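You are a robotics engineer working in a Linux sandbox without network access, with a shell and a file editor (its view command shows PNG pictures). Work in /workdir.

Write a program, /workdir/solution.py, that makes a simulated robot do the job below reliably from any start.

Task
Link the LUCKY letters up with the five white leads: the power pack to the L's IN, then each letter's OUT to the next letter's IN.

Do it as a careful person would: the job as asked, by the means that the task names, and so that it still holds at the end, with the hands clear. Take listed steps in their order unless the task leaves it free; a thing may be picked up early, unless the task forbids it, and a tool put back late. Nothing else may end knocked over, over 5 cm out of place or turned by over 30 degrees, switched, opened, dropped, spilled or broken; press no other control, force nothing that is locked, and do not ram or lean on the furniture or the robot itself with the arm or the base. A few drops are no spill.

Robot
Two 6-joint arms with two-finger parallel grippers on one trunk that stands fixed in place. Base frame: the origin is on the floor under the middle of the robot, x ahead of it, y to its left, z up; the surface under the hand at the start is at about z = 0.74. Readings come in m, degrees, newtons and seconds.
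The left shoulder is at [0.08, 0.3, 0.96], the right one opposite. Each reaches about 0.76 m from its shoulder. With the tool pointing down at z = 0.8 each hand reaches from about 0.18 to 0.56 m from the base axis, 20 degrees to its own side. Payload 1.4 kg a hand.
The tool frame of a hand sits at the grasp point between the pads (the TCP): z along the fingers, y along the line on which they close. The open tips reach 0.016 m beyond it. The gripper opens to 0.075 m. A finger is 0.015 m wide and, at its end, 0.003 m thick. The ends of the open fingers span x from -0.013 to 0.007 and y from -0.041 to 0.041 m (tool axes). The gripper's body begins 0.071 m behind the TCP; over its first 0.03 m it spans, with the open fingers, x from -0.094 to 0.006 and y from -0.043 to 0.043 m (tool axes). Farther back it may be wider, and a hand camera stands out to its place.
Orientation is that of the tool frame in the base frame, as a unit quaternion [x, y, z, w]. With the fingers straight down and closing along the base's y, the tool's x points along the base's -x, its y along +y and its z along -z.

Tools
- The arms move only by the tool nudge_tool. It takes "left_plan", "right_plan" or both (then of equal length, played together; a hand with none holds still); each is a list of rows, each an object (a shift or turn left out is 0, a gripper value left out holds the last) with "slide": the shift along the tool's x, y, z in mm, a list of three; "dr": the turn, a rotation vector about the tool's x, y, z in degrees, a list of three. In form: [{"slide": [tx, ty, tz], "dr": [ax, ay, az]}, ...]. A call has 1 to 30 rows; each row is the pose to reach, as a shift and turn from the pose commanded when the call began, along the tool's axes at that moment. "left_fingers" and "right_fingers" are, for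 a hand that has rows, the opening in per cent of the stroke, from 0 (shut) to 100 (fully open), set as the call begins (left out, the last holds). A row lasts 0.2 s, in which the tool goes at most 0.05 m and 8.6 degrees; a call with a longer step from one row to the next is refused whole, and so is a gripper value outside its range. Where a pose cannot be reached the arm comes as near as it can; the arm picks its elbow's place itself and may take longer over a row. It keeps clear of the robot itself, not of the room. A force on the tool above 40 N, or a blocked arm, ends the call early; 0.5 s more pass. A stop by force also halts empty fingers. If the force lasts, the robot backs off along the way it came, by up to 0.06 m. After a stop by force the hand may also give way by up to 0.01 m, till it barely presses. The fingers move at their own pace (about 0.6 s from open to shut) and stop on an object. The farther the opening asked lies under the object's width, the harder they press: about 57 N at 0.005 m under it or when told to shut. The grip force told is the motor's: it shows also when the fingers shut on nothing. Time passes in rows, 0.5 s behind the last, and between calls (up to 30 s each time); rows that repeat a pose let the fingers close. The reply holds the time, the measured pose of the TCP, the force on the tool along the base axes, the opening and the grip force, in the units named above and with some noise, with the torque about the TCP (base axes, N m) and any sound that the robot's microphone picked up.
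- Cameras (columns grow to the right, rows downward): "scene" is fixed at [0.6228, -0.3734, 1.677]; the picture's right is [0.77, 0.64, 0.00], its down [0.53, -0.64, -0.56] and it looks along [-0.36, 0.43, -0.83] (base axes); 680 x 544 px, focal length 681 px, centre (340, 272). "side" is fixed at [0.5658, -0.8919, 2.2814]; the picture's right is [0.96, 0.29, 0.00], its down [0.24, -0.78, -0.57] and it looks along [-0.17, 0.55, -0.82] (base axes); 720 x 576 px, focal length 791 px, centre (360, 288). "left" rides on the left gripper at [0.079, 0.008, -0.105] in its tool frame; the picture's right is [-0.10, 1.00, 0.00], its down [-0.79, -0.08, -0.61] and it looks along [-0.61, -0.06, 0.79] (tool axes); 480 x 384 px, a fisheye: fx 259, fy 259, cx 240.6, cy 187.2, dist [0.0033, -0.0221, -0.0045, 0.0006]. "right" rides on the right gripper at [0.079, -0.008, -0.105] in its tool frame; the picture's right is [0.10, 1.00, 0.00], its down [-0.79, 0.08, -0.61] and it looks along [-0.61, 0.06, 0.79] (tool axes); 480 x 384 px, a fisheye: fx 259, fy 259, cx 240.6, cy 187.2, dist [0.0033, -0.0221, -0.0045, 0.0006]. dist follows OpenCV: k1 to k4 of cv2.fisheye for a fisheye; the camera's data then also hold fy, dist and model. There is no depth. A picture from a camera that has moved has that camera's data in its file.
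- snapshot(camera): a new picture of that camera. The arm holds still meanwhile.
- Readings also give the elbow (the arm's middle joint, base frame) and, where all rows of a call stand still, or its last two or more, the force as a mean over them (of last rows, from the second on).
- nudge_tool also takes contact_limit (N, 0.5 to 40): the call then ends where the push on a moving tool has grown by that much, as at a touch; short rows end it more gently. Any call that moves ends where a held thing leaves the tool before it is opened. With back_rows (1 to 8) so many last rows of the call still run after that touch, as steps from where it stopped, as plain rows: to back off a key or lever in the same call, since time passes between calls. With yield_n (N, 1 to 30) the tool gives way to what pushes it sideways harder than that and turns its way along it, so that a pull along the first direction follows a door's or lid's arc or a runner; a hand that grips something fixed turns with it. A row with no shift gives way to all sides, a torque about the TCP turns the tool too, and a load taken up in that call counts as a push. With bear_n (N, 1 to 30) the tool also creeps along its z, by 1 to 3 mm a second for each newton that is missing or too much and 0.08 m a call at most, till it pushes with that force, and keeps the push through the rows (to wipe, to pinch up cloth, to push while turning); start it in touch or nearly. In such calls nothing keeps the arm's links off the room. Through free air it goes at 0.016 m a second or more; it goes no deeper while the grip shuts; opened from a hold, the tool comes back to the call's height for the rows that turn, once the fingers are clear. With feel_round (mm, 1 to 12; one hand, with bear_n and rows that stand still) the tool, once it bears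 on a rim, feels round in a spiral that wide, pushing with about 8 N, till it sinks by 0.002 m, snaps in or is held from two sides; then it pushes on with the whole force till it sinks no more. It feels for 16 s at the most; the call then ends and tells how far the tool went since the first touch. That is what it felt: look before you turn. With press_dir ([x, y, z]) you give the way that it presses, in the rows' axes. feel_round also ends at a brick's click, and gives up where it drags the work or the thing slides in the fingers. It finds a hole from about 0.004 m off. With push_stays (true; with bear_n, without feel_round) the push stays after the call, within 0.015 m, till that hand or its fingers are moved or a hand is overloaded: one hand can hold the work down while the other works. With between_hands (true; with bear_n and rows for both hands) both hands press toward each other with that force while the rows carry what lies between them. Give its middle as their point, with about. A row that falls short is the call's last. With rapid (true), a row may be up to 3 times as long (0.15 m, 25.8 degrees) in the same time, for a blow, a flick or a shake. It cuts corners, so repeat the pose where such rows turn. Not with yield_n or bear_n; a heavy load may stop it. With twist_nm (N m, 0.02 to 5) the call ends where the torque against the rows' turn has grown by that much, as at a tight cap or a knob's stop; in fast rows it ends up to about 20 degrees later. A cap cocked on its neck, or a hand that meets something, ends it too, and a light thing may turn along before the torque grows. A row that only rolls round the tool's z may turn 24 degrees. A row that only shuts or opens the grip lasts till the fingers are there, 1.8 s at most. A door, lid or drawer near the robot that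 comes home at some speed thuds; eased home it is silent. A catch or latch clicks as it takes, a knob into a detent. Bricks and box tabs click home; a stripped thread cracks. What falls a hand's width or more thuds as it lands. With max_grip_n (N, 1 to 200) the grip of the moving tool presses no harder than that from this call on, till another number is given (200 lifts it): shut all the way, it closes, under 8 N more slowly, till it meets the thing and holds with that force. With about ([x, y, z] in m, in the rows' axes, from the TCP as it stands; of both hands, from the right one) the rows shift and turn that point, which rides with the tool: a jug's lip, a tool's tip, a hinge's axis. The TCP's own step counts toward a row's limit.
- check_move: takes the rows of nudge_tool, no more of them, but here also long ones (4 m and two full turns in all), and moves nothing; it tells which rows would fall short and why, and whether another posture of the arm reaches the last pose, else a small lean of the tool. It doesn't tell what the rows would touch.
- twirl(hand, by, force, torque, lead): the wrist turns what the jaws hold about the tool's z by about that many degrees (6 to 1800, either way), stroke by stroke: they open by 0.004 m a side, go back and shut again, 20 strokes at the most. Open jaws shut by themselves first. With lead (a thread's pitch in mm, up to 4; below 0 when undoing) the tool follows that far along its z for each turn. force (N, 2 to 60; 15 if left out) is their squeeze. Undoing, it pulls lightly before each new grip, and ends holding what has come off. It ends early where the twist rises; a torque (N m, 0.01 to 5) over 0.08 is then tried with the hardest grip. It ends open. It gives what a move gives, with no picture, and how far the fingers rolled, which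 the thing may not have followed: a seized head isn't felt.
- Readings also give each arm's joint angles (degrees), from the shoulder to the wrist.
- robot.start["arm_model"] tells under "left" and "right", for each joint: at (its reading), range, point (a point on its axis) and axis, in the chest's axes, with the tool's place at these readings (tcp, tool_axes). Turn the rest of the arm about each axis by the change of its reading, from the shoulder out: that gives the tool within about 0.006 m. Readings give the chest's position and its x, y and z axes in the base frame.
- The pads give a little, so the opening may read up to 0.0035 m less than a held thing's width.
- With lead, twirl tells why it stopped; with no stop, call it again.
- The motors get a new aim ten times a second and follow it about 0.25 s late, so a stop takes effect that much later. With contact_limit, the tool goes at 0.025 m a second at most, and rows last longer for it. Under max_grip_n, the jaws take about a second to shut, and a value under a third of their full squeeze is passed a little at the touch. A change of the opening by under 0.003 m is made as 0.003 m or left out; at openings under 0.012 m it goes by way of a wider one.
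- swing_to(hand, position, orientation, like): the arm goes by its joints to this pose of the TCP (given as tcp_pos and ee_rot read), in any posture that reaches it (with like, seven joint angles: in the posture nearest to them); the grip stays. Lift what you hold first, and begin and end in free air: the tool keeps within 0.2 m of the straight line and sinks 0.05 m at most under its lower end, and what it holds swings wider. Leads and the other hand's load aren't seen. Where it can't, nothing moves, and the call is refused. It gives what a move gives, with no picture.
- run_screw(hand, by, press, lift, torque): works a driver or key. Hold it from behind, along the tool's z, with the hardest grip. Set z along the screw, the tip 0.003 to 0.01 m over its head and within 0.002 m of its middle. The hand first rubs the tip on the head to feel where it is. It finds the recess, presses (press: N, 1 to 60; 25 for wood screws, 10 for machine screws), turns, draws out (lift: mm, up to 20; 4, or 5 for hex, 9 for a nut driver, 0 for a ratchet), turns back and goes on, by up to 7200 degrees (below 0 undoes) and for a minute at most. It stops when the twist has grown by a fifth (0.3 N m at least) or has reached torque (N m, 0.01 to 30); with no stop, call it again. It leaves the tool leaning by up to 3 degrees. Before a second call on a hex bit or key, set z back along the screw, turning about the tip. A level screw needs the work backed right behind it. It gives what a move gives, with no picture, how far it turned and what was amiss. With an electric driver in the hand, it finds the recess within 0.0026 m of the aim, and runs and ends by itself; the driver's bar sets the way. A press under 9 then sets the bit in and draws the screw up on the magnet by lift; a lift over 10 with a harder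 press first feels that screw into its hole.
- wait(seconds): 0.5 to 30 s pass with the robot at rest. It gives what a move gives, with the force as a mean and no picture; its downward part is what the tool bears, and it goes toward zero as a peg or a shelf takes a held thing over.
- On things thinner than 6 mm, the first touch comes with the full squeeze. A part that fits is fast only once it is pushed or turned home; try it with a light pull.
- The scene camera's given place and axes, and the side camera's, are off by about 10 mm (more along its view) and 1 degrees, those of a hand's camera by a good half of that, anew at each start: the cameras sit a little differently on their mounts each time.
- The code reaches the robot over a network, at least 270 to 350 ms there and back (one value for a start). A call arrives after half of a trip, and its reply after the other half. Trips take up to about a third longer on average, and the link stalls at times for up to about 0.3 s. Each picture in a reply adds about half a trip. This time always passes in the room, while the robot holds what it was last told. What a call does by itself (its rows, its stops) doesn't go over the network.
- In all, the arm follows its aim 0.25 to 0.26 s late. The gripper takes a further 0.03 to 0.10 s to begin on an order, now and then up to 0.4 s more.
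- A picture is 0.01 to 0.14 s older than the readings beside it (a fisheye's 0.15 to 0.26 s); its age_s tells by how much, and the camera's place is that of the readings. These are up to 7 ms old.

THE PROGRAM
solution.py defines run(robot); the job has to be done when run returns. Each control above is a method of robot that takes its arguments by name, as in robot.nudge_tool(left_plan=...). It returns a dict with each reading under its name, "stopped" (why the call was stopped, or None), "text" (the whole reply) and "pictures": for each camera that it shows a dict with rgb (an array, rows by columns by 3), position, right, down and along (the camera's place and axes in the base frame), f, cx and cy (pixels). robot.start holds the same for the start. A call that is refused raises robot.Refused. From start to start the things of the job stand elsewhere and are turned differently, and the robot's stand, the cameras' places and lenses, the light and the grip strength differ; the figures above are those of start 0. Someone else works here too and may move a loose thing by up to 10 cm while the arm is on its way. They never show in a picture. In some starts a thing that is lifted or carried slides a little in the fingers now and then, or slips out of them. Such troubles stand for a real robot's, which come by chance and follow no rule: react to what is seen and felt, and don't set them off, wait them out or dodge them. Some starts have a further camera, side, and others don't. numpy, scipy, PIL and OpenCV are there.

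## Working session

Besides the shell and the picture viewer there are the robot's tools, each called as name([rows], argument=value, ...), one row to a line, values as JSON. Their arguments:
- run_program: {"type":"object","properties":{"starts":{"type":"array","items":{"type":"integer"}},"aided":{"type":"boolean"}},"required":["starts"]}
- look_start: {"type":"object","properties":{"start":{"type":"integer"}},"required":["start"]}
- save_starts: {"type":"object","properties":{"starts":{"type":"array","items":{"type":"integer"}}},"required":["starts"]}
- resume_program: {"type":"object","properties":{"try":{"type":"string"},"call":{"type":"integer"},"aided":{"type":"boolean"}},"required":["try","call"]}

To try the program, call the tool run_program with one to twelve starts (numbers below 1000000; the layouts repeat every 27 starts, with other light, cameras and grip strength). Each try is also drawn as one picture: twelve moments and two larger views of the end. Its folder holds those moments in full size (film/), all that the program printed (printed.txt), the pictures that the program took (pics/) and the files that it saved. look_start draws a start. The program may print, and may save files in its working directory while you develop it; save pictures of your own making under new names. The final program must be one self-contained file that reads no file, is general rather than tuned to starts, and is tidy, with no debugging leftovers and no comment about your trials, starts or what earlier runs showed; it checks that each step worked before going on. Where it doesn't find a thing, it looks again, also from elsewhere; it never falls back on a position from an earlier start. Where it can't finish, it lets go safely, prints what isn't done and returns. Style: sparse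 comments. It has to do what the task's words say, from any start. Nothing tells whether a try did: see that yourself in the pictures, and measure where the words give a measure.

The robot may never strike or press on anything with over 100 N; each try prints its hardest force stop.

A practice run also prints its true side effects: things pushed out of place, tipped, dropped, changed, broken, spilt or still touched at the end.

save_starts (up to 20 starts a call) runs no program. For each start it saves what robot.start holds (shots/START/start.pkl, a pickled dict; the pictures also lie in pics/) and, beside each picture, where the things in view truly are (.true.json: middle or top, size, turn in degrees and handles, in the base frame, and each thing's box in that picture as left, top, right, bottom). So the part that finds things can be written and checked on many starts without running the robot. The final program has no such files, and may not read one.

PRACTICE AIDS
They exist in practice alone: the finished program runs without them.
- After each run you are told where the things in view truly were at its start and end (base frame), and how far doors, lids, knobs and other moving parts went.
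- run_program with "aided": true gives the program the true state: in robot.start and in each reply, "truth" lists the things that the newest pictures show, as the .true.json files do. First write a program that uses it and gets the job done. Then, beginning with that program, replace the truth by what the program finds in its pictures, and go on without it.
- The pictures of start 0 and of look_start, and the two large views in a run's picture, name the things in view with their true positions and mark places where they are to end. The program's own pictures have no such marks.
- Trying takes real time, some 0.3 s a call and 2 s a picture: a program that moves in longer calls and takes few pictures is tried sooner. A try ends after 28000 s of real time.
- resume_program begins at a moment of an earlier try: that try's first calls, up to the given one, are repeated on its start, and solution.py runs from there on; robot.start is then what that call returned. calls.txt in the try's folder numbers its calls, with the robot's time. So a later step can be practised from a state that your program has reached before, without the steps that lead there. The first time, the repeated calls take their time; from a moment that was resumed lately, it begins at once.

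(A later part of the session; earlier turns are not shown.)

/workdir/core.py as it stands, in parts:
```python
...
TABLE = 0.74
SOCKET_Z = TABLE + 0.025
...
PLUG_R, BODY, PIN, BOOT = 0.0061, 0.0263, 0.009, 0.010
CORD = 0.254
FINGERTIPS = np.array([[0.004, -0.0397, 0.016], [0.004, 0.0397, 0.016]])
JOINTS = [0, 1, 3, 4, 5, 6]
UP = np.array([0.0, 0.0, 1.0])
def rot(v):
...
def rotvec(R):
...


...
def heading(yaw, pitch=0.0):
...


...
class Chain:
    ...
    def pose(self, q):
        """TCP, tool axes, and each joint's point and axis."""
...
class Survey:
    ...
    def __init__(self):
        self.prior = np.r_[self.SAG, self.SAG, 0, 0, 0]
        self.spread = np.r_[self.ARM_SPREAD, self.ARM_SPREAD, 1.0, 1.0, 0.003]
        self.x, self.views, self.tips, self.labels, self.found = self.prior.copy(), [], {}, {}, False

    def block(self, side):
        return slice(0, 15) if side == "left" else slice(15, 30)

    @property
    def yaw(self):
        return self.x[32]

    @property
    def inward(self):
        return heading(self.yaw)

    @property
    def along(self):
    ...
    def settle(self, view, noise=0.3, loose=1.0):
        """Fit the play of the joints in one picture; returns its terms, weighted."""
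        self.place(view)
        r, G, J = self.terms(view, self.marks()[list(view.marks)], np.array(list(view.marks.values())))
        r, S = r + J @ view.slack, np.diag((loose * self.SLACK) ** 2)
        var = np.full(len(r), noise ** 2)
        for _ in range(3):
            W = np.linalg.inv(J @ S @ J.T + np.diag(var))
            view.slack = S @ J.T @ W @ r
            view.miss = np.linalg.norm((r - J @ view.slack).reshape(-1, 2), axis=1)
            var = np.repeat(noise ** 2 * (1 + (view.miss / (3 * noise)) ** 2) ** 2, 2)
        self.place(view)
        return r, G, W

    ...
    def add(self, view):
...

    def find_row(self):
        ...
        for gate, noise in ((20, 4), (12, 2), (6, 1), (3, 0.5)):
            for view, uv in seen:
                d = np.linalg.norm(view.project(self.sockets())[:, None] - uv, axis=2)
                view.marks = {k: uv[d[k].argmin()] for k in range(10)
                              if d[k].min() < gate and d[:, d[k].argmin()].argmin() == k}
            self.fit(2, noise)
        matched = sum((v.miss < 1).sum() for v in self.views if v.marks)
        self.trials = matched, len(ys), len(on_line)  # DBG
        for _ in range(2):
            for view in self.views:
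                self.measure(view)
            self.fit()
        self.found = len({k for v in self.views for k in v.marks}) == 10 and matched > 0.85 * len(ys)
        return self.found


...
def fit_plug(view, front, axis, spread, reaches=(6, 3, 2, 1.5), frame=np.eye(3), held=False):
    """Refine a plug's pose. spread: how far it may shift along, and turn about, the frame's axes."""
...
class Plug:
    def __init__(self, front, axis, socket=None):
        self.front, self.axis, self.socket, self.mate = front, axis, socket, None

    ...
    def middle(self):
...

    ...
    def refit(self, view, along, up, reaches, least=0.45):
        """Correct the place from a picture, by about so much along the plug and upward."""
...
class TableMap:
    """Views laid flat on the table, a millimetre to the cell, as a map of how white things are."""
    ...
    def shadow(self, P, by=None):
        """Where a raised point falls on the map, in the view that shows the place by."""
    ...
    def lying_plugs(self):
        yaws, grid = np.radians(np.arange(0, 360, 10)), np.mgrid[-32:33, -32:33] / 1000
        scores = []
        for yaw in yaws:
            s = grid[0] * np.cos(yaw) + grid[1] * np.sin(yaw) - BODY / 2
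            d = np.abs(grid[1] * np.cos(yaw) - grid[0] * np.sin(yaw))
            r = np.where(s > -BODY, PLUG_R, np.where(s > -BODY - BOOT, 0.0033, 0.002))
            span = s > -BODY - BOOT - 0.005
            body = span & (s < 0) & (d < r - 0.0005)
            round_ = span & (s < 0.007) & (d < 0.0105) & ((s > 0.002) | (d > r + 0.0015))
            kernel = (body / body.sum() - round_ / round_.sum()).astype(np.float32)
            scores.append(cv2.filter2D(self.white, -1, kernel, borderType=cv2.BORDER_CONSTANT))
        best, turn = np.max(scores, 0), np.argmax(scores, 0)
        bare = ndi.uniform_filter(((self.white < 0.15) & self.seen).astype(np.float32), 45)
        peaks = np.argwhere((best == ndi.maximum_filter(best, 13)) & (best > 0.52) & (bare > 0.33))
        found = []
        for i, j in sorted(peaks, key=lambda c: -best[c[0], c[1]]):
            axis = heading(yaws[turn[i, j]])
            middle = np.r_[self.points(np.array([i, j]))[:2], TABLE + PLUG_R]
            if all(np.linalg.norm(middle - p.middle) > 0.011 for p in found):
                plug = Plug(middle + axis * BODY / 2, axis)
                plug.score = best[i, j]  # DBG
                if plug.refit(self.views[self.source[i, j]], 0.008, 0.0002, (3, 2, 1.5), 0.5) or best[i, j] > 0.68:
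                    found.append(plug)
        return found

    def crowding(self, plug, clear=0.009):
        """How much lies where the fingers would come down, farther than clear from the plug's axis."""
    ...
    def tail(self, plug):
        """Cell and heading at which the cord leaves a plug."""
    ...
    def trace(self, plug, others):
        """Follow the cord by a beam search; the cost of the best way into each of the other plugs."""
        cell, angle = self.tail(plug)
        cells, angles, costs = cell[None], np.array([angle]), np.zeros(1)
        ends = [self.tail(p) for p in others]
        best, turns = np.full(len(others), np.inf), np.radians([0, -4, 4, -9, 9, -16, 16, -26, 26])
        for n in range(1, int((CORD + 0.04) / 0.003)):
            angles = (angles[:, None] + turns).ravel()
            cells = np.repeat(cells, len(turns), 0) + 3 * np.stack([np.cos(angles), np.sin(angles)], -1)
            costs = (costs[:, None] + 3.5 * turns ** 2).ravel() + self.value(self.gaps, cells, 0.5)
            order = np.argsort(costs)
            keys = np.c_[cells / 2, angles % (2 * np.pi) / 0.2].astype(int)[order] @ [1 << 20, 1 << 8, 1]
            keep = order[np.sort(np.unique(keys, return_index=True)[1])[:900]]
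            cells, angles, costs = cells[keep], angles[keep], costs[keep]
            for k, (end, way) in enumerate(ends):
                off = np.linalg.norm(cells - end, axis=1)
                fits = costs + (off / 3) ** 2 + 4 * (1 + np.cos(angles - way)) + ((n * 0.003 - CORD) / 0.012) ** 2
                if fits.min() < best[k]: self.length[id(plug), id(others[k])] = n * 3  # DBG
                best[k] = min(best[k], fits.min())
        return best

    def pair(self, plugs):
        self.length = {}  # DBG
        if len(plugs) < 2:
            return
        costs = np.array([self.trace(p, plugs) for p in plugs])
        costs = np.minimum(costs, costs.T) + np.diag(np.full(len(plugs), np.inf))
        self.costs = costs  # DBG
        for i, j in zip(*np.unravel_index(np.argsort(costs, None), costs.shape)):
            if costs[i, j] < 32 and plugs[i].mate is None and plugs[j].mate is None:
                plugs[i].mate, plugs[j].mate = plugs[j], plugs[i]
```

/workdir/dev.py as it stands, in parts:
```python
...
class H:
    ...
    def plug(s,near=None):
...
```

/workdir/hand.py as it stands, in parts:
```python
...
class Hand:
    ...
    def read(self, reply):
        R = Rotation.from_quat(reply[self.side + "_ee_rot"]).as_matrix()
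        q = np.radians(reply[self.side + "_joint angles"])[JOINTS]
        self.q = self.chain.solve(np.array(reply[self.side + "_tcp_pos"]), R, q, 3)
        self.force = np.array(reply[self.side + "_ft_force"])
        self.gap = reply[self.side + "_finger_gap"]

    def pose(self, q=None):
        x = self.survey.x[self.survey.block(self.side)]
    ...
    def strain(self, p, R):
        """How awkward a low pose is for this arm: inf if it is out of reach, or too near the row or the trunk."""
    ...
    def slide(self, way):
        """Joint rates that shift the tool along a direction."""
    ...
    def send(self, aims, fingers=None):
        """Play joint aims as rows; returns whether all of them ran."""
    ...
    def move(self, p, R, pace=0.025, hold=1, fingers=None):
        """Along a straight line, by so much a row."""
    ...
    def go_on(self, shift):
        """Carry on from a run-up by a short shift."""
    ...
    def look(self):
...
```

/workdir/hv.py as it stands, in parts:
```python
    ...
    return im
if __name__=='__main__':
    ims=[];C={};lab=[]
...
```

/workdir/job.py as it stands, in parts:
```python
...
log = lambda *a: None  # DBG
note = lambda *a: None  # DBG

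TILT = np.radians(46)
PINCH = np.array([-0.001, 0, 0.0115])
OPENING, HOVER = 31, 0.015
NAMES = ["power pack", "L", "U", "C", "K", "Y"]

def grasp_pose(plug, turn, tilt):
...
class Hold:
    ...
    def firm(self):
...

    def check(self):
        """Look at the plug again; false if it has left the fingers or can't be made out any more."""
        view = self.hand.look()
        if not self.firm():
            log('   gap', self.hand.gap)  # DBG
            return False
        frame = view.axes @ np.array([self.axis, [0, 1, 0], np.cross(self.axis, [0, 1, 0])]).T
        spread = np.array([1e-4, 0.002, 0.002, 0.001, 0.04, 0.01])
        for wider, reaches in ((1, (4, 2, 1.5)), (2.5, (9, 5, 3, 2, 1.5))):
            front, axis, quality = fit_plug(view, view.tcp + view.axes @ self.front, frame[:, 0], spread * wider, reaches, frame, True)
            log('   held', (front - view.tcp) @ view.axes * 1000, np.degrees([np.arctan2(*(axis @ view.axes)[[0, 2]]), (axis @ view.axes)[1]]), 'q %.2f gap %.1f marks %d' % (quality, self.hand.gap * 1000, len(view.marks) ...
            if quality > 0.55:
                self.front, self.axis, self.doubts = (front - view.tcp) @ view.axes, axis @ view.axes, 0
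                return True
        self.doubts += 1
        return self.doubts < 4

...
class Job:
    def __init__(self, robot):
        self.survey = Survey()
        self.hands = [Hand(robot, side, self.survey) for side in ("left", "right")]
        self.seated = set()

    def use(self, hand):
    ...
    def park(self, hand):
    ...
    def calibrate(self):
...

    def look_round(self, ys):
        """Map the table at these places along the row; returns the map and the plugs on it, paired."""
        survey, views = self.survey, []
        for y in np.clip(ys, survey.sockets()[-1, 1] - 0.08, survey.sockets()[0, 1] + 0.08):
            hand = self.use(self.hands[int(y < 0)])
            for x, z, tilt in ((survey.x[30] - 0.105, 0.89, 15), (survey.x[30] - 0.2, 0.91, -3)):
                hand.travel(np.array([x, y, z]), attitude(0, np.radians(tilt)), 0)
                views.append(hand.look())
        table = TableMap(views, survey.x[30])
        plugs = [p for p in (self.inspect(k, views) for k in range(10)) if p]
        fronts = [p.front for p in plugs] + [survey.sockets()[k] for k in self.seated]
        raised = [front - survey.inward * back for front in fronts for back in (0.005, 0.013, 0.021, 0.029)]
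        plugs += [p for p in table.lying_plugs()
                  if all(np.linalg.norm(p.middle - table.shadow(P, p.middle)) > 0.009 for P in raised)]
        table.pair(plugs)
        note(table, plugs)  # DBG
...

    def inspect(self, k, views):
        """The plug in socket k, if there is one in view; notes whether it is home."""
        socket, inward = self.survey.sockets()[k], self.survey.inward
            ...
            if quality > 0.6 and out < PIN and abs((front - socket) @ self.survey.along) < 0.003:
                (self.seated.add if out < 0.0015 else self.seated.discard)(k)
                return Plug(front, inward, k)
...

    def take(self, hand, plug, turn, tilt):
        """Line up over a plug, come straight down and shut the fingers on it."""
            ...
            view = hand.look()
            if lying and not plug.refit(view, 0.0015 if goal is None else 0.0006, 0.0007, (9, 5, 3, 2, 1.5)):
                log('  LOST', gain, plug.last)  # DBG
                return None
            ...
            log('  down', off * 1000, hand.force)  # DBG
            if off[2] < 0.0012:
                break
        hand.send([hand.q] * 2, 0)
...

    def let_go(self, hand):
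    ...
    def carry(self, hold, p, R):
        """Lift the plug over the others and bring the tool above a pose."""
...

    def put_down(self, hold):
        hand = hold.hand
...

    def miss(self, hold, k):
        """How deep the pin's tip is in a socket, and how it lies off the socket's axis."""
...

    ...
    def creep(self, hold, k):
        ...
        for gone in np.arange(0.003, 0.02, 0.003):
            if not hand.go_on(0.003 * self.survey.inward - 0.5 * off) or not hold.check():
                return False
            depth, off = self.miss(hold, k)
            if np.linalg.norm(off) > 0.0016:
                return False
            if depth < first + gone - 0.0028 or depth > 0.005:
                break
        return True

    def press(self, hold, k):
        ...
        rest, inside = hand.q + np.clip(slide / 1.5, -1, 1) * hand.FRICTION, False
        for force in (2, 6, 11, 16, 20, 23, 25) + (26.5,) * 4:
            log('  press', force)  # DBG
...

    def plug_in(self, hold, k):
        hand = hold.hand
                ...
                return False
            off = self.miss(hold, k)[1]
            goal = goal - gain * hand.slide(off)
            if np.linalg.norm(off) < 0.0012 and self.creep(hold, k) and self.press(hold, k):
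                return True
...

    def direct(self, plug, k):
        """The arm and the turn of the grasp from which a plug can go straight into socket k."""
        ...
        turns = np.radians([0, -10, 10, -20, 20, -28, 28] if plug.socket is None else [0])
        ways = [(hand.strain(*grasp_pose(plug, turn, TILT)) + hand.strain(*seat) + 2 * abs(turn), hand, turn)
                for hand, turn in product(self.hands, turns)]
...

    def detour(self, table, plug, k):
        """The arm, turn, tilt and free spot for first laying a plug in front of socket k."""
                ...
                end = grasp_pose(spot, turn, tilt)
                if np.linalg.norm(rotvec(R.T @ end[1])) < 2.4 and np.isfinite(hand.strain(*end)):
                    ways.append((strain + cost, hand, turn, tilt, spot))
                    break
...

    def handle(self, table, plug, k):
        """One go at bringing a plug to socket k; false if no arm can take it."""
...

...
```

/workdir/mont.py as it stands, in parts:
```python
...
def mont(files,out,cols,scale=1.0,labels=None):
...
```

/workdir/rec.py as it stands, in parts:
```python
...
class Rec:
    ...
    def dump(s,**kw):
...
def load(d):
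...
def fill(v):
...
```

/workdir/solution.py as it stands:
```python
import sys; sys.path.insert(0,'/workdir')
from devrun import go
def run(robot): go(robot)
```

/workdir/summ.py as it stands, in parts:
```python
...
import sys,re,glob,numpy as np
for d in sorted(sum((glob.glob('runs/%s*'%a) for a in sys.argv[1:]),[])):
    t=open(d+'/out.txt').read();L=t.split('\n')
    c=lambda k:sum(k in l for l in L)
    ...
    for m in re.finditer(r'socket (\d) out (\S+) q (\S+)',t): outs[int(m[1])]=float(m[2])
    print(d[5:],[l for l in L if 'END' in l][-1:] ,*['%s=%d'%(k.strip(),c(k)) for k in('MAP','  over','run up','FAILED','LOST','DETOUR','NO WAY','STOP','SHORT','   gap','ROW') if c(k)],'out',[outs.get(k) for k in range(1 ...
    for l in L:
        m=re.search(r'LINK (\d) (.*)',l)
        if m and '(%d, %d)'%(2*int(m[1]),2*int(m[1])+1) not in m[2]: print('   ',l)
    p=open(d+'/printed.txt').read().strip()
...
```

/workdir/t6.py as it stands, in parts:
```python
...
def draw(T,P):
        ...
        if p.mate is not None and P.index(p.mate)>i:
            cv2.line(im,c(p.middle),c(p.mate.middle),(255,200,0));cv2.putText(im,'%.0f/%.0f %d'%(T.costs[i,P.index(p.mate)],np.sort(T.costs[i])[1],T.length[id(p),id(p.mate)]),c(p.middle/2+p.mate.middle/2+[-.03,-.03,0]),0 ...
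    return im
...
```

View /workdir/v/a.png

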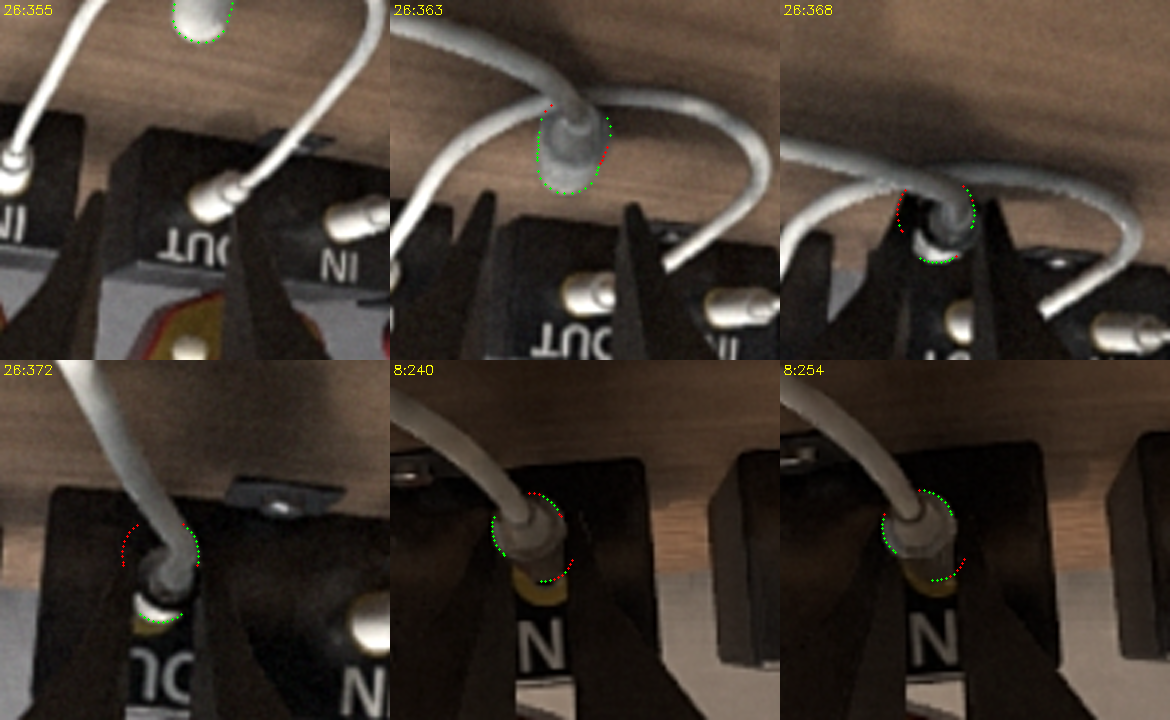

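```bash
cd /workdir && cat > rp.py <<'EOF'
"""dev: replay the maps of runs"""
import rec,re,sys,glob,pickle,numpy as np
from core import *
def maps(d):
    L=rec.load(d);S=L['S'];V=L['views'];t=open(d+'/out.txt').read()
    for m in re.finditer(r'\[(\d+)\] MAP (\d+) ?(.*)',t):
        c=int(m[1]);i=[k for k,v in enumerate(V) if v.call==c][0];j=i
        while j>0 and V[j-1].gap<.004 and V[j].call-V[j-1].call<=2 and i-j<5 and not re.search(r'\[%d\] MAP'%V[j-1].call,t): j-=1
        vs=[rec.fill(v) for v in V[j:i+1]]
        P=[]
        for q in re.finditer(r'(?:S(\d))?\((-?\d+),(-?\d+),(-?\d+)\)(?:>(\d+))?',m[3]):
            p=Plug(np.array([int(q[2])/1e3,int(q[3])/1e3,SOCKET_Z if q[1] else TABLE+PLUG_R]),heading(np.radians(int(q[4]))),int(q[1]) if q[1] else None);p.old=int(q[5]) if q[5] else None;P.append(p)
        yield int(m[2]),S,vs,P
        for v in vs: v.rgb=v.white=None
if __name__=='__main__':
    D=[]
    for d in sorted(sum((glob.glob('runs/%s*'%a) for a in sys.argv[1:]),[])):
        for n,S,vs,P in maps(d):
            T=TableMap(vs,S.x[30]);T.pair(P)
            for i,p in enumerate(P):
                if p.mate and P.index(p.mate)>i:
                    j=P.index(p.mate);D.append(((p.socket is not None)+(p.mate.socket is not None),T.costs[i,j],T.length.get((id(p),id(p.mate)),0),min(np.sort(T.costs[i])[1],np.sort(T.costs[j])[1]),d[5:],n))
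    pickle.dump(D,open('pairs.pkl','wb'))
    for k in range(3):
        A=np.array([x[1:4] for x in D if x[0]==k]);print(k,len(A),'cost',np.percentile(A[:,0],[10,50,90,98,100]).round(),'len',np.percentile(A[:,1],[2,10,50,90,98]),'second',np.percentile(A[:,2],[0,2,10,50]).round())
EOF
time python3 rp.py 014_start[02] 015
```

```text
0 165 cost [ 2.  4. 10. 16. 19.] len [249. 252. 255. 258. 261.] second [ 11.  13.  20. 146.]
1 48 cost [ 3.  5. 10. 14. 16.] len [256.74 266.1  267.   270.   282.  ] second [  6.   7.  13. 120.]
2 55 cost [ 8.  9. 13. 17. 21.] len [270.24 279.   282.   282.   284.76] second [ 14.  33.  78. 218.]
real	1m34.838s
user	1m33.507s
sys	0m1.808s
```

```bash
cd /workdir && python3 - <<'EOF'
s=open('core.py').read()
s=s.replace("self.front, self.axis, self.socket, self.mate = front, axis, socket, None","self.front, self.axis, self.socket, self.mate, self.sure = front, axis, socket, None, False")
old=s[s.index('        ends = [self.tail(p) for p in others]'):s.index('            angles = (angles[:, None] + turns)')]
new='''        ends = [(*self.tail(p), CORD + RAISED * ((p.socket is not None) + (plug.socket is not None))) for p in others]
        best, turns = np.full(len(others), np.inf), np.radians([0, -4, 4, -9, 9, -16, 16, -26, 26])
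        for n in range(1, int((CORD + 0.06) / 0.003)):
'''
s=s.replace(old,new)
s=s.replace("for k, (end, way) in enumerate(ends):","for k, (end, way, length) in enumerate(ends):").replace("((n * 0.003 - CORD) / 0.012) ** 2","((n * 0.003 - length) / 0.009) ** 2")
s=s.replace("CORD = 0.254\n","CORD, RAISED = 0.255, 0.014\n")
old=s[s.index('    def pair(self, plugs)'):]
new='''    def pair(self, plugs):
        """Give each plug its mate; it is sure of it if no other matching comes near."""
        self.length, self.plugs = {}, plugs  # DBG
        if len(plugs) < 2:
            return
        costs = np.array([self.trace(p, plugs) for p in plugs])
        costs = np.minimum(costs, costs.T)
        self.costs = costs + np.diag(np.full(len(plugs), np.inf))  # DBG
        options = sorted(matchings(costs, tuple(range(len(plugs)))), key=lambda m: m[0])
        least, pairs = options[0]
        for i, j in pairs:
            sure = all((i, j) in other for cost, other in options if cost < least + 7)
            plugs[i].mate, plugs[j].mate, plugs[i].sure, plugs[j].sure = plugs[j], plugs[i], sure, sure
            plugs[i].margin = plugs[j].margin = min(c for c, o in options if (i, j) not in o) - least  # DBG


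def matchings(costs, rest, lone=18):
    """Every way to pair off the indices, with its cost."""
    if not rest:
        yield 0, ()
        return
    for cost, pairs in matchings(costs, rest[1:]):
        yield cost + lone, pairs
    for j in rest[1:]:
        if costs[rest[0], j] < 2 * lone:
            for cost, pairs in matchings(costs, tuple(k for k in rest[1:] if k != j)):
                yield cost + costs[rest[0], j], pairs + ((rest[0], j),)
'''
s=s.replace(old,new)
open('core.py','w').write(s)
s=open('t6.py').read()
s=s.replace("'%.0f/%.0f %d'%(T.costs[i,P.index(p.mate)],np.sort(T.costs[i])[1],T.length[id(p),id(p.mate)])","'%.0f/%.0f %d'%(T.costs[T.plugs.index(p),T.plugs.index(p.mate)],p.margin,T.length.get((id(p),id(p.mate)),0))")
open('t6.py','w').write(s)
s=open('rp.py').read()
s=s[:s.index("if __name__")]+'''if __name__=='__main__':
    from t6 import draw
    from mont import mont
    D=[];ims=[];lab=[]
    for d in sorted(sum((glob.glob('runs/%s*'%a) for a in sys.argv[1:]),[])):
        t=open(d+'/out.txt').read()
        for n,S,vs,P in maps(d):
            link=t[:t.index('MAP %d '%n)].count('LINK');P0=P
            P=[p for p in P if p.socket is None or p.socket>=2*link]
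            T=TableMap(vs,S.x[30]);T.pair(P)
            D+=[p.margin for p in P if p.mate]
            ch=[p for p in P if (p.mate and P0.index(p.mate))!=p.old]
            if ch or any(p.mate and p.margin<8 for p in P):
                print(d,n,'changed',len(ch),[round(p.margin) for p in P if p.mate]);ims.append(draw(T,P)[90:]);lab.append(d[5:]+' %d'%n)
    print(np.percentile(D,[1,5,10,50]));mont(ims[:12],'v/a.png',3,.8,lab)
'''
open('rp.py','w').write(s)
EOF
time python3 rp.py 014_start[02] 015
```

```text
runs/015_start3 4 changed 2 [30, 32, 30, 32, 27, 27]
runs/015_start3 5 changed 2 [31, 33, 31, 33, 24, 24]
runs/015_start3 6 changed 2 [6, 30, 30, 6, 30, 30]
runs/015_start7 2 changed 2 [32, 32, 25, 25]
[11.16 19.69 24.01 32.01]
real	1m25.294s
user	1m23.979s
sys	0m1.856s
```

```bash
cd /workdir && python3 - <<'EOF'
import rec,glob,re,collections
c=collections.Counter();keys=set()
for d in glob.glob('runs/01[45]*'):
    for k,kw,r in rec.load(d)['calls']:
        keys|=set(r)
        for l in r['text'].split('\n'):
            if not re.match(r'(time|left_|right_|chest)',l): c[re.sub(r'[-\d.]+','#',l)[:130]]+=1
print(keys)
for k,v in c.most_common(20): print(v,k)
EOF
```

```text
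{'left_gripper_force', 'taken', 'right_wrist_torque', 'right_mean force', 'heard', 'right_gripper_force', 'left_joint angles', 'stopped in row 2 (right hand)', 'left_finger_gap', 'time', 'text', 'right_ft_force', 'left_mean force', "right joints allow a turn about the tool's z of", 'chest axes', 'left_ee_rot', 'left_ft_force', 'left_wrist_torque', 'stopped in row 2 (left hand)', 'right_ee_rot', 'right_finger_gap', 'left_elbow', "left joints allow a turn about the tool's z of", 'stops so far', 'right_joint angles', 'chest position', 'right_elbow', 'stopped', 'right_tcp_pos', 'left_tcp_pos', 'right hand out of reach, approached as far as the arm can'}
1797 right joints allow a turn about the tool's z of: [#, #]
1753 taken
1351 left joints allow a turn about the tool's z of: [#, #]
627 stops so far: #
99 heard: snap
3 stopped in row # (right hand): the arm was blocked; the commanded pose is now the measured one
2 stopped in row # (left hand): the arm was blocked; the commanded pose is now the measured one
1 right hand out of reach, approached as far as the arm can: row # (row #: the arm would meet the robot's body; short by # m and # d
```

```bash
cd /workdir && python3 - <<'EOF'
import rec,glob,re,collections,numpy as np
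for d in sorted(glob.glob('runs/01[345]*')):
    t=open(d+'/out.txt').read();P={int(m[1])+1:float(m[2]) for m in re.finditer(r'\[(\d+)\]   press (\S+)',t)}
    o=[]
    for i,(k,kw,r) in enumerate(rec.load(d)['calls'],1):
        if r.get('heard'):
            s='left' if 'left_plan' in kw else 'right'
            o.append('%s/%.0f'%(P.get(i,k[:4]+str(i)),np.linalg.norm(r[s+'_ft_force'])));h=r['heard']
    print(d[5:],*o)
print(repr(h))
EOF
```

```text
013_start0 23.0/26 20.0/23 25.0/27 13.0/14 23.0/30 13.0/15 25.0/28
014_start0 23.0/24 20.0/26 23.0/29 16.0/19 25.0/32 23.0/27 20.0/23 16.0/18 23.0/29 16.0/16
014_start1 23.0/29 25.0/34 16.0/20 16.0/20 23.0/30 16.0/16 23.0/25 23.0/29 20.0/22 23.0/27
014_start2 23.0/26 25.0/26 23.0/29 11.0/15 23.0/28 16.0/21 20.0/27 23.0/26 16.0/18 20.0/28
014_start5 20.0/21 20.0/23 16.0/16 20.0/25 16.0/17 16.0/21 20.0/24 20.0/27 16.0/18 16.0/21
015_start17 20.0/24 25.0/32 20.0/28 20.0/26 20.0/25 20.0/24 16.0/21 23.0/30 16.0/24 25.0/35
015_start26 20.0/25 20.0/22 16.0/18 20.0/24 20.0/27 16.0/17 20.0/23 20.0/24 23.0/28 25.0/32
015_start3 23.0/31 23.0/29 16.0/17 25.0/29 20.0/26 23.0/26 20.0/25 20.0/25 23.0/27
015_start7 23.0/26 16.0/15 20.0/22 20.0/23 20.0/20 16.0/20 20.0/24 25.0/31 20.0/20 16.0/19
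015_start8 20.0/22 16.0/18 23.0/32 20.0/27 23.0/29 20.0/25 23.0/32 23.0/27 23.0/26 23.0/25
015_start9 23.0/28 20.0/20 20.0/26 23.0/28 23.0/31 23.0/28 23.0/27 23.0/30 26.5/2 16.0/21
'snap'
```

```bash
cd /workdir && python3 - <<'EOF'
s=open('hand.py').read()
s=s.replace('''        self.gap = reply[self.side + "_finger_gap"]
''','''        self.gap = reply[self.side + "_finger_gap"]
        self.snap = "snap" in str(reply.get("heard"))
''')
open('hand.py','w').write(s)
s=open('job.py').read()
old=s[s.index('    def check(self):'):s.index('    @property\n    def tilt')]
new='''    def check(self, touching=False):
        """Look at the plug again; false if it has left the fingers or can't be made out any more."""
        view = self.hand.look()
        if not self.firm():
            log('   gap', self.hand.gap)  # DBG
            return False
        frame = view.axes @ np.array([self.axis, [0, 1, 0], np.cross(self.axis, [0, 1, 0])]).T
        front, axis = view.tcp + view.axes @ self.front, frame[:, 0]
        spread = np.array([1e-4, 0.002, 0.002, 0.001, 0.04, 0.01])
        fit = fit_plug(view, front, axis, spread, (4, 2, 1.5), frame, True)
        if fit[2] < 0.6 and not touching:
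            log('   narrow %.2f' % fit[2])  # DBG
            slid = [fit_plug(view, front + axis * by, axis, spread * 2, (8, 4, 2, 1.5), frame, True) for by in (0, -0.005, 0.005)]
            fit = next((f for f in slid if f[2] > 0.78 and f[1] @ axis > np.cos(np.radians(7))), fit)
        log('   held', (fit[0] - view.tcp) @ view.axes * 1000, np.degrees([np.arctan2(*(fit[1] @ view.axes)[[0, 2]]), (fit[1] @ view.axes)[1]]), 'q %.2f gap %.1f marks %d' % (fit[2], self.hand.gap * 1000, len(view.marks)))  # DBG
        if fit[2] > 0.52:
            self.front, self.axis, self.doubts = (fit[0] - view.tcp) @ view.axes, fit[1] @ view.axes, 0
        elif not touching:
            self.doubts += 1
        return self.doubts < 4

'''
s=s.replace(old,new)
s=s.replace("        self.seated = set()\n","        self.pushed, self.seated = set(), set()\n")
s=s.replace('''    def look_round(self, ys):
        """Map the table at these places along the row; returns the map and the plugs on it, paired."""''','''    def linked(self, n):
        return {2 * n, 2 * n + 1} <= self.seated

    def look_round(self, n, shifts):
        """Map the table round link n; returns the map and the plugs on it, paired."""''')
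s=s.replace('''        for y in np.clip(ys, survey.sockets()[-1, 1] - 0.08, survey.sockets()[0, 1] + 0.08):
''','''        ys = survey.sockets()[:, 1]
        for y in np.clip(ys[2 * n:2 * n + 2].mean() + np.array(shifts), ys[-1] - 0.08, ys[0] + 0.08):
''')
old=s[s.index('        fronts = [p.front for p in plugs]'):s.index('        table.pair(plugs)')]
new='''        raised = [p.front - p.axis * back for p in plugs for back in (0.005, 0.013, 0.021, 0.029)]
        plugs = [p for p in plugs if p.socket // 2 == n or not self.linked(p.socket // 2)]
        plugs += [p for p in table.lying_plugs()
                  if all(np.linalg.norm(p.middle - table.shadow(P, p.middle)) > 0.009 for P in raised)]
'''
s=s.replace(old,new)
s=s.replace('"""The plug in socket k, if there is one in view; notes whether it is home."""','"""The plug in socket k, if there is one; notes whether it is home."""')
old=s[s.index('                (self.seated.add if out'):s.index('    def take(self')]
new='''                if out < 0.0003:
                    self.seated.add(k)
                if out > 0.0025:
                    self.seated.discard(k)
                return Plug(front, inward, k)
        if any(k in v.marks for v in near):
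            self.seated.discard(k)
            self.pushed.discard(k)
        return Plug(socket - inward * 0.004 * (k not in self.seated), inward, k) if k in self.pushed else None

'''
s=s.replace(old,new)
s=s.replace('''            if lying and not plug.refit(view, 0.0015 if goal is None else 0.0006, 0.0007, (9, 5, 3, 2, 1.5)):
''','''            along, least = (0.0015, 0.45) if goal is None else (0.0006, 0.36)
            if lying and not plug.refit(view, along, 0.0007, (9, 5, 3, 2, 1.5), least):
''')
s=s.replace('''        for _ in range(3):
            if not hand.go_on(-UP''','''        for _ in range(2):
            if not hand.go_on(-UP''').replace("            if off[2] < 0.0012:\n","            if off[2] < 0.0017:\n")
s=s.replace("- 0.5 * off) or not hold.check():","- 0.5 * off) or not hold.check(True):")
old=s[s.index('        for force in (2, 6, 11'):s.index('    def plug_in')]
new='''        for force in (2, 6, 11, 16, 20, 23, 25, 26, 26, 12, 26, 12, 27):
            log('  press', force)  # DBG
            home, pressed = k in self.seated, hand.send([rest + slide * (depth - first) + lead * force] * 2)
            if hand.snap:
                log('  SNAP')  # DBG
                self.seated.add(k)
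            if home or not pressed or not hold.firm() or np.linalg.norm(hand.force) > (30 if hand.snap else 35):
                break
            if not inside and not hold.check(True):
                break
            depth, off = self.miss(hold, k)
            if not inside and np.linalg.norm(off) > 0.002:
                break
            inside = force > 5
        if inside or k in self.seated:
            self.pushed.add(k)
        hand.send([(hand.aim + hand.q) / 2, hand.q, hand.q])
        return k in self.pushed

'''
s=s.replace(old,new)
s=s.replace('''            off = self.miss(hold, k)[1]
            goal = goal - gain * hand.slide(off)
''','''            depth, off = self.miss(hold, k)
            if depth < -0.012:
                return False
            goal = goal - gain * hand.slide(off)
''')
s=s.replace('''    def direct(self, plug, k):''','''    def direct(self, plug, k, wish):''')
s=s.replace("+ hand.strain(*seat) + 2 * abs(turn), hand, turn)","+ hand.strain(*seat) + 2 * abs(turn - wish), hand, turn)")
s=s.replace('''                if np.linalg.norm(rotvec(R.T @ end[1])) < 2.4 and np.isfinite(hand.strain(*end)):
''','''                swing = rotvec(R.T @ end[1])
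                if np.linalg.norm(swing) < 2.4 and np.isfinite(hand.strain(*end) + hand.strain((p + end[0]) / 2, R @ rot(swing / 2))):
''')
old=s[s.index('    def handle(self'):]
new='''    def handle(self, table, plug, k, goes):
        """One go at bringing a plug to socket k, varied by the goes before; false if no arm can take it."""
        way = self.direct(plug, k, np.radians([0, 0, 0, 20, -20][goes % 5]))
        shaky = goes % 3 == 2 or (k ^ 1 in self.pushed and not plug.sure and goes < 2)
        shaky = shaky or (FORCE and goes == 0)  # DBG
        aside = plug.socket is None and (shaky or not way) and self.detour(table, plug, k)
        if aside:
            hand, turn, tilt, spot = aside
            log('DETOUR', hand.side, np.degrees([turn, tilt, spot.yaw]), spot.front * 1000)  # DBG
            hold = self.take(hand, plug, turn, tilt)
            if hold:
                self.carry(hold, *grasp_pose(spot, turn, tilt))
        elif way:
            hand, turn = way
            hold = self.take(hand, plug, turn, TILT)
            if hold:
                (self.plug_in if plug.socket is None else self.press)(hold, k)
                if k not in self.pushed: log('FAILED', k)  # DBG
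        else:
            log('NO WAY')  # DBG
            return False
        if hold and plug.socket is None and k not in self.pushed:
            self.put_down(hand)
        self.let_go(hand)
        return True

    def choose(self, table, plugs, n, goes):
        """The plug to handle next for link n, and its socket."""
        ends, sockets = (2 * n, 2 * n + 1), self.survey.sockets()
        inside = [p for p in plugs if p.socket in ends]
        for plug in inside:
            if plug.socket not in self.seated:
                return plug, plug.socket
        if inside:
            mate = inside[0].mate
            return (mate, inside[0].socket ^ 1) if mate and mate.socket is None else None
        free = [p for p in plugs if p.socket is None and p.mate and p.mate.socket is None]
        if not free:
            return None
        first = max(free, key=lambda p: (p.middle + p.mate.middle) @ [0.3, 1, 0])
        lead = sorted((first, first.mate), key=lambda p: -p.middle[1])

        def cost(plug, k, side):
            apart = sockets[k] - plug.mate.front
            overhead = sum(np.linalg.norm((sockets[j] - plug.front)[:2]) < 0.04 for j in self.pushed)
            return np.linalg.norm(apart[:2]) + 2 * max(0, 0.05 - side * apart[1]) + 0.5 * table.crowding(plug) + overhead

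        return sorted(zip(lead, ends, (1, -1)), key=lambda c: cost(*c))[goes // 3 % 2][:2]

    def link(self, n):
        lost = goes = 0
        while lost < len(SEARCH) and goes < 10:
            table, plugs = self.look_round(n, SEARCH[lost])
            if self.linked(n):
                log('LINK', n, [(p.socket, p.mate and p.mate.socket, p.sure) for p in plugs if p.socket is not None])  # DBG
                return not any(p.sure and p.mate.socket is None for p in plugs if p.socket in (2 * n, 2 * n + 1))
            choice, before = self.choose(table, plugs, n, goes), len(self.seated)
            if choice and self.handle(table, *choice, goes):
                lost, goes, self.worked = 0, 0 if len(self.seated) > before else goes + 1, True
            else:
                lost += 1
        return False

    def work(self):
        """Link the letters in turn, then go over them again till nothing more needs doing."""
        if not self.calibrate():
            return
        for _ in range(3):
            self.worked = False
            for n in range(5):
                self.done[n] = self.link(n)
            if not self.worked:
                break

    def withdraw(self):
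        for hand in self.hands:
            if not hand.parked and hand.pose()[0][2] < 0.84:
                self.let_go(hand)
            self.park(hand)


def run(robot):
    job = Job(robot)
    try:
        job.work()
    except robot.Refused as refusal:
        print("A move was refused:", refusal)
    job.withdraw()
    for n, done in enumerate(job.done):
        if not done:
            print(f"Not done: the link from the {NAMES[n]} to the {NAMES[n + 1]}.")
    return job  # DBG
'''
s=s.replace(old,new)
s=s.replace("        self.pushed, self.seated = set(), set()\n","        self.pushed, self.seated, self.done, self.worked = set(), set(), [False] * 5, False\n")
old=s[s.index('    def put_down(self'):s.index('    def miss(self')]
new='''    def put_down(self, hand):
        p, R = hand.pose()
        p[0] = min(p[0], self.survey.x[30] - 0.06)
        if hand.gap > 0.003 and hand.move(p, R, 0.008):
            hand.move(np.r_[p[:2], TABLE + PLUG_R + 0.001 - (R @ PINCH)[2]], R, 0.008, 2)

'''
s=s.replace(old,new)
s=s.replace('NAMES = [','SEARCH = [(0,), (0.07, -0.07), (0.2, 0.03, -0.14), (0.3, 0.12, -0.04, -0.2, -0.36)]\nNAMES = [')
s=s.replace("note = lambda *a: None  # DBG\n","note = lambda *a: None  # DBG\nFORCE = False  # DBG\n")
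open('job.py','w').write(s)
s=open('core.py').read()
s=s.replace("(best > 0.52) & (bare > 0.33)","(best > 0.45) & (bare > 0.33)")
open('core.py','w').write(s)
EOF
cat > devrun.py <<'EOF'
import job,hand,core,cv2,numpy as np,traceback,time
from rec import Rec
from t6 import draw
def go(robot,force=False):
    robot=Rec(robot);job.log=robot.log;n=[0];t=time.time();job.FORCE=force
    def note(T,P):
        cv2.imwrite('map%02d.png'%n[0],draw(T,P));robot.log('MAP',n[0],*['%s(%d,%d,%d)%s'%('' if p.socket is None else 'S%d'%p.socket,*np.round(p.front[:2]*1000),round(np.degrees(p.yaw)),'>%d%s'%(P.index(p.mate),'' if p.sure else '?') if p.mate else '') for p in P]);n[0]+=1
    job.note=note;J=[];o=job.Job.__init__
    def init(s,r): o(s,r);J.append(s)
    job.Job.__init__=init
    try: job.run(robot)
    finally: robot.log('END',len(J[0].seated),'%.0f s'%(time.time()-t));robot.dump(S=J[0].survey)
EOF
sed -i "s/'   gap','ROW')/'   gap','narrow','ROW','?')/; s/'(%d, %d)'%/'(%d, %d, True)'%/" summ.py
printf "import sys; sys.path.insert(0,'/workdir')\nfrom devrun import go\ndef run(robot): go(robot,True)\n" > solution.py
python3 -c "import devrun"
```

```text
(no output)
```

```bash
cd /workdir && cat solution.py && python3 -c "import devrun; print('ok')" && grep -n "def " job.py | tr '\n' ' '
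```

```text
import sys; sys.path.insert(0,'/workdir')
from devrun import go
def run(robot): go(robot,True)
ok
14:def grasp_pose(plug, turn, tilt): 22:    def __init__(self, hand, plug): 28:    def firm(self): 31:    def check(self, touching=False): 53:    def tilt(self): 57:    def tip(self): 63:    def __init__(self, robot): 68:    def use(self, hand): 74:    def park(self, hand): 78:    def calibrate(self): 99:    def linked(self, n): 102:    def look_round(self, n, shifts): 121:    def inspect(self, k, views): 142:    def take(self, hand, plug, turn, tilt): 177:    def let_go(self, hand): 182:    def carry(self, hold, p, R): 188:    def put_down(self, hand): 194:    def miss(self, hold, k): 201:    def facing(self, hold, k, out): 205:    def creep(self, hold, k): 219:    def press(self, hold, k): 244:    def plug_in(self, hold, k): 262:    def direct(self, plug, k, wish): 272:    def detour(self, table, plug, k): 293:    def handle(self, table, plug, k, goes): 319:    def choose(self, table, plugs, n, goes): 335:        def cost(plug, k, side): 342:    def link(self, n): 356:    def work(self): 367:    def withdraw(self): 374:def run(robot): 
```

run_program(starts=[30,22])

```text
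start 30: the program ran to its end; ended at 1393 s after 826 calls; force stops 0; side effects: none; picture: runs/016_start30/film.png
truly, at the start (base frame, m): link lead middle [0.368, 0.245, 0.743]; barrel plug middle [0.438, 0.295, 0.746], turned -71.0 degrees; barrel plug middle [0.454, 0.249, 0.746], turned -71.0 degrees; link lead middle [0.329, 0.16, 0.743]; barrel plug middle [0.411, 0.134, 0.746], turned -123.0 degrees; barrel plug middle [0.385, 0.094, 0.746], turned -123.0 degrees; link lead middle [0.38, 0.061, 0.743]; barrel plug middle [0.466, 0.084, 0.746], turned -98.0 degrees; barrel plug middle [0.459, 0.036, 0.746], turned -98.0 degrees; link lead middle [0.377, -0.09, 0.743]; barrel plug middle [0.463, -0.081, 0.746], turned -100.0 degrees; barrel plug middle [0.454, -0.128, 0.746], turned -100.0 degrees; link lead middle [0.259, -0.266, 0.743]; barrel plug middle [0.329, -0.215, 0.746], turned -70.0 degrees; barrel plug middle [0.345, -0.26, 0.746], turned -70.0 degrees; peg board middle [0.425, -0.575, 0.856], turned 0.0 degrees
truly, at the end (base frame, m): link lead middle [0.43, 0.213, 0.755]; barrel plug middle [0.511, 0.255, 0.766], turned -90.0 degrees; barrel plug middle [0.511, 0.172, 0.766], turned -90.0 degrees; link lead middle [0.437, 0.065, 0.755]; barrel plug middle [0.511, 0.118, 0.766], turned -90.0 degrees; barrel plug middle [0.511, 0.047, 0.766], turned -89.0 degrees; link lead middle [0.438, 0.005, 0.757]; barrel plug middle [0.506, -0.036, 0.752], turned -132.0 degrees; barrel plug middle [0.511, -0.007, 0.766], turned -90.0 degrees; link lead middle [0.43, -0.167, 0.753]; barrel plug middle [0.511, -0.132, 0.766], turned -90.0 degrees; barrel plug middle [0.511, -0.203, 0.765], turned -89.0 degrees; link lead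 middle [0.43, -0.288, 0.754]; barrel plug middle [0.511, -0.257, 0.766], turned -90.0 degrees; barrel plug middle [0.511, -0.328, 0.766], turned -90.0 degrees; peg board middle [0.425, -0.575, 0.856], turned 0.0 degrees
Not done: the link from the U to the C.

start 22: the program ran to its end; ended at 1146 s after 673 calls; force stops 0; side effects: none; picture: runs/016_start22/film.png
truly, at the start (base frame, m): link lead middle [0.265, 0.191, 0.743]; barrel plug middle [0.35, 0.206, 0.746], turned -96.0 degrees; barrel plug middle [0.345, 0.158, 0.746], turned -96.0 degrees; link lead middle [0.365, 0.115, 0.743]; barrel plug middle [0.45, 0.098, 0.746], turned -120.0 degrees; barrel plug middle [0.426, 0.056, 0.746], turned -120.0 degrees; link lead middle [0.305, -0.071, 0.743]; barrel plug middle [0.366, -0.01, 0.746], turned -61.0 degrees; barrel plug middle [0.39, -0.052, 0.746], turned -61.0 degrees; link lead middle [0.34, -0.159, 0.743]; barrel plug middle [0.411, -0.11, 0.746], turned -71.0 degrees; barrel plug middle [0.427, -0.155, 0.746], turned -71.0 degrees; link lead middle [0.31, -0.236, 0.743]; barrel plug middle [0.396, -0.23, 0.746], turned -102.0 degrees; barrel plug middle [0.386, -0.277, 0.746], turned -102.0 degrees; peg board middle [0.375, -0.575, 0.856], turned 0.0 degrees
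truly, at the end (base frame, m): link lead middle [0.381, 0.214, 0.754]; barrel plug middle [0.461, 0.255, 0.766], turned -90.0 degrees; barrel plug middle [0.461, 0.172, 0.766], turned -90.0 degrees; link lead middle [0.38, 0.08, 0.754]; barrel plug middle [0.461, 0.118, 0.766], turned -90.0 degrees; barrel plug middle [0.461, 0.047, 0.766], turned -90.0 degrees; link lead middle [0.38, -0.044, 0.754]; barrel plug middle [0.461, -0.007, 0.766], turned -90.0 degrees; barrel plug middle [0.461, -0.078, 0.766], turned -90.0 degrees; link lead middle [0.38, -0.167, 0.754]; barrel plug middle [0.461, -0.132, 0.766], turned -90.0 degrees; barrel plug middle [0.461, -0.203, 0.766], turned -90.0 degrees; link lead middle [0.38, -0.29, 0.754]; barrel plug middle [0.461, -0.257, 0.766], turned -90.0 degrees; barrel plug middle [0.461, -0.328, 0.766], turned -90.0 degrees; peg board middle [0.375, -0.575, 0.856], turned 0.0 degrees
```

```bash
cd /workdir; python3 summ.py 016; grep -h "MAP\|FAILED\|LOST\|DETOUR\|NO WAY\|STOP\|SHORT\|shut\|SNAP" runs/016_start30/out.txt | cut -c1-200 | sed -n 16,62p
```

```text
016_start22 ['[673] END 10 1084 s'] MAP=30 over=55 run up=15 DETOUR=10 out [-0.2, -0.6, 0.1, -0.4, -0.6, -0.5, -0.6, -0.6, -0.5, -0.8]
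016_start30 ['[826] END 9 1404 s'] MAP=38 over=70 run up=25 FAILED=1 LOST=1 DETOUR=11 NO WAY=4 STOP=1 narrow=3 ?=5 out [-0.6, -0.7, -0.2, 0.1, -0.0, None, -0.1, 0.3, -0.6, -0.3]
    [766] LINK 1 [(2, 4, False), (3, None, False), (4, 2, False)]
    PRINTED Not done: the link from the U to the C.
[156] DETOUR left [ 0. 15.  0.] [461.06 119.19 746.1 ]
[167]   shut [-0.95 -1.6  -1.4 ] [-13.59   0.    13.76] 0.0109
[178] MAP 6 (460,112,-41)>3 (464,-130,-10)>5 (475,83,-7)>4 (396,86,-45)>0 (469,36,-8)>2 (472,-83,-8)>1
[187]   shut [-0.91  0.5   1.11] [-9.66 -0.   22.45] 0.0109
[209]   SNAP
[217] MAP 7 S3(521,48,0)>2? (464,-130,-10)>4 (477,124,20)>0? (479,81,-10) (472,-83,-10)>1
[217] DETOUR left [ 0. 30.  0.] [461.08 139.19 746.1 ]
[226]   shut [-0.46  4.12  0.32] [-10.86   0.    18.03] 0.0109
[237] MAP 8 S3(522,48,0)>3? (465,-133,-15)>5 (479,81,-10)>4? (469,147,33)>0? (469,39,6)>2? (477,-85,-10)>1
[237] DETOUR left [ 0. 30.  0.] [431.08 139.2  746.1 ]
[246]   shut [1.3  1.75 0.66] [-9.82 -0.   17.75] 0.0109
[257] MAP 9 S3(522,48,0)>3? (464,-132,-14)>4 (475,83,-6)>5? (436,147,35)>0? (476,-85,-10)>1 (468,36,-9)>2?
[257] DETOUR left [ 0. 30.  0.] [461.06 119.19 746.1 ]
[268]   shut [1.61 0.65 1.08] [-9.94  0.   18.26] 0.0109
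[279] MAP 10 S3(521,48,0)>2? (464,-132,-14)>4 (464,122,9)>0? (475,84,-6) (472,-83,-10)>1
[290]   shut [1.18 3.05 1.72] [-6.64 -0.   20.42] 0.0112
[308]   SNAP
[317] MAP 11 S2(522,119,0)>1 S3(521,48,0)>0 (464,-130,-9) (475,83,-6)>4 (469,36,-8)>3
[322] MAP 12 (464,-130,-10)>2 (338,-211,18)>3 (472,-83,-11)>0 (355,-258,15)>1 (469,36,-8)>5 (475,84,-6)>4
[322] DETOUR left [ 0. 30.  0.] [460.96 -56.81 746.1 ]
[335]   shut [ 9.09 -0.98  2.12] [-2.38 -0.   15.43] 0.0112
[347] MAP 13 (464,-130,-11)>3 (338,-211,18)>4 (480,5,-6)>5 (472,-82,-11)>0 (355,-258,14)>1 (475,85,9)>2
[357]   shut [0.67 3.91 1.33] [-7.83  0.   21.02] 0.0109
[373] FAILED 4
[383] MAP 14 (463,-130,-11)>2 (338,-211,18) (472,-82,-10)>0 (354,-257,16) (494,-9,-16)>5 (518,-15,-33)>4
[386]   LOST 1 (array([ 7.24, -5.75,  2.71]), np.float32(0.375))
[393] MAP 15 (464,-130,-11)>2 (338,-211,19)>3 (472,-83,-11)>0 (355,-258,13)>1 (518,-15,-33)>5 (494,-9,-15)>4
[405]   shut [4.93 6.72 2.3 ] [-4.23 -0.   18.53] 0.0109
[433]   SNAP
[442] MAP 16 S4(521,-6,0)>3 (464,-130,-10)>4 (338,-211,21)>5 (510,-47,-73)>0 (473,-83,-10)>1 (354,-256,21)>2
[442] NO WAY
[452] MAP 17 S4(521,-6,0) (338,-210,20)>4 (464,-130,-11)>3 (476,-83,-10)>2 (354,-255,21)>1
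[466] MAP 18 S4(521,-6,0)>5 (338,-208,20)>2 (355,-254,20)>1 (464,-130,-11)>4 (472,-83,-11)>3 (516,-47,-60)>0
[466] NO WAY
[488] MAP 19 S4(521,-6,0) (338,-208,20)>2 (355,-253,20)>1 (464,-130,-11)>4 (472,-82,-10)>3 (511,-46,-74)
[492] MAP 20 S4(521,-6,0)>5 (338,-209,20)>2 (354,-254,21)>1 (464,-130,-11)>4 (473,-82,-10)>3 (512,-47,-72)>0
[492] DETOUR right [ 0. 30.  0.] [ 460.87 -201.81  746.1 ]
[505]   shut [-0.93  1.34  0.57] [-12.99   0.    19.09] 0.0106
[516] MAP 21 S4(521,-6,0) (338,-209,20)>2 (355,-254,21)>1 (461,-210,-15)>4 (469,-82,25)>3
[525]   shut [ 0.17 -2.89  0.79] [-10.34   0.    22.13] 0.0112
[550]   SNAP
[559] MAP 22 S4(521,-6,0) S6(521,-131,0)>4 (338,-209,20) (354,-254,21) (463,-216,-30)>1
[559] DETOUR right [ 0. 30.  0.] [ 460.88 -181.81  746.1 ]
[572]   shut [ 1.26 -0.4  -0.82] [-11.46   0.    16.71] 0.0109
[583] MAP 23 S4(521,-6,0)>5 S6(521,-131,0)>4 (338,-209,20) (354,-254,20) (458,-204,-33)>1 (511,-48,-77)>0
[592]   shut [-0.23 -0.2   0.83] [-9.47  0.   21.5 ] 0.0109
[618]   SNAP
```

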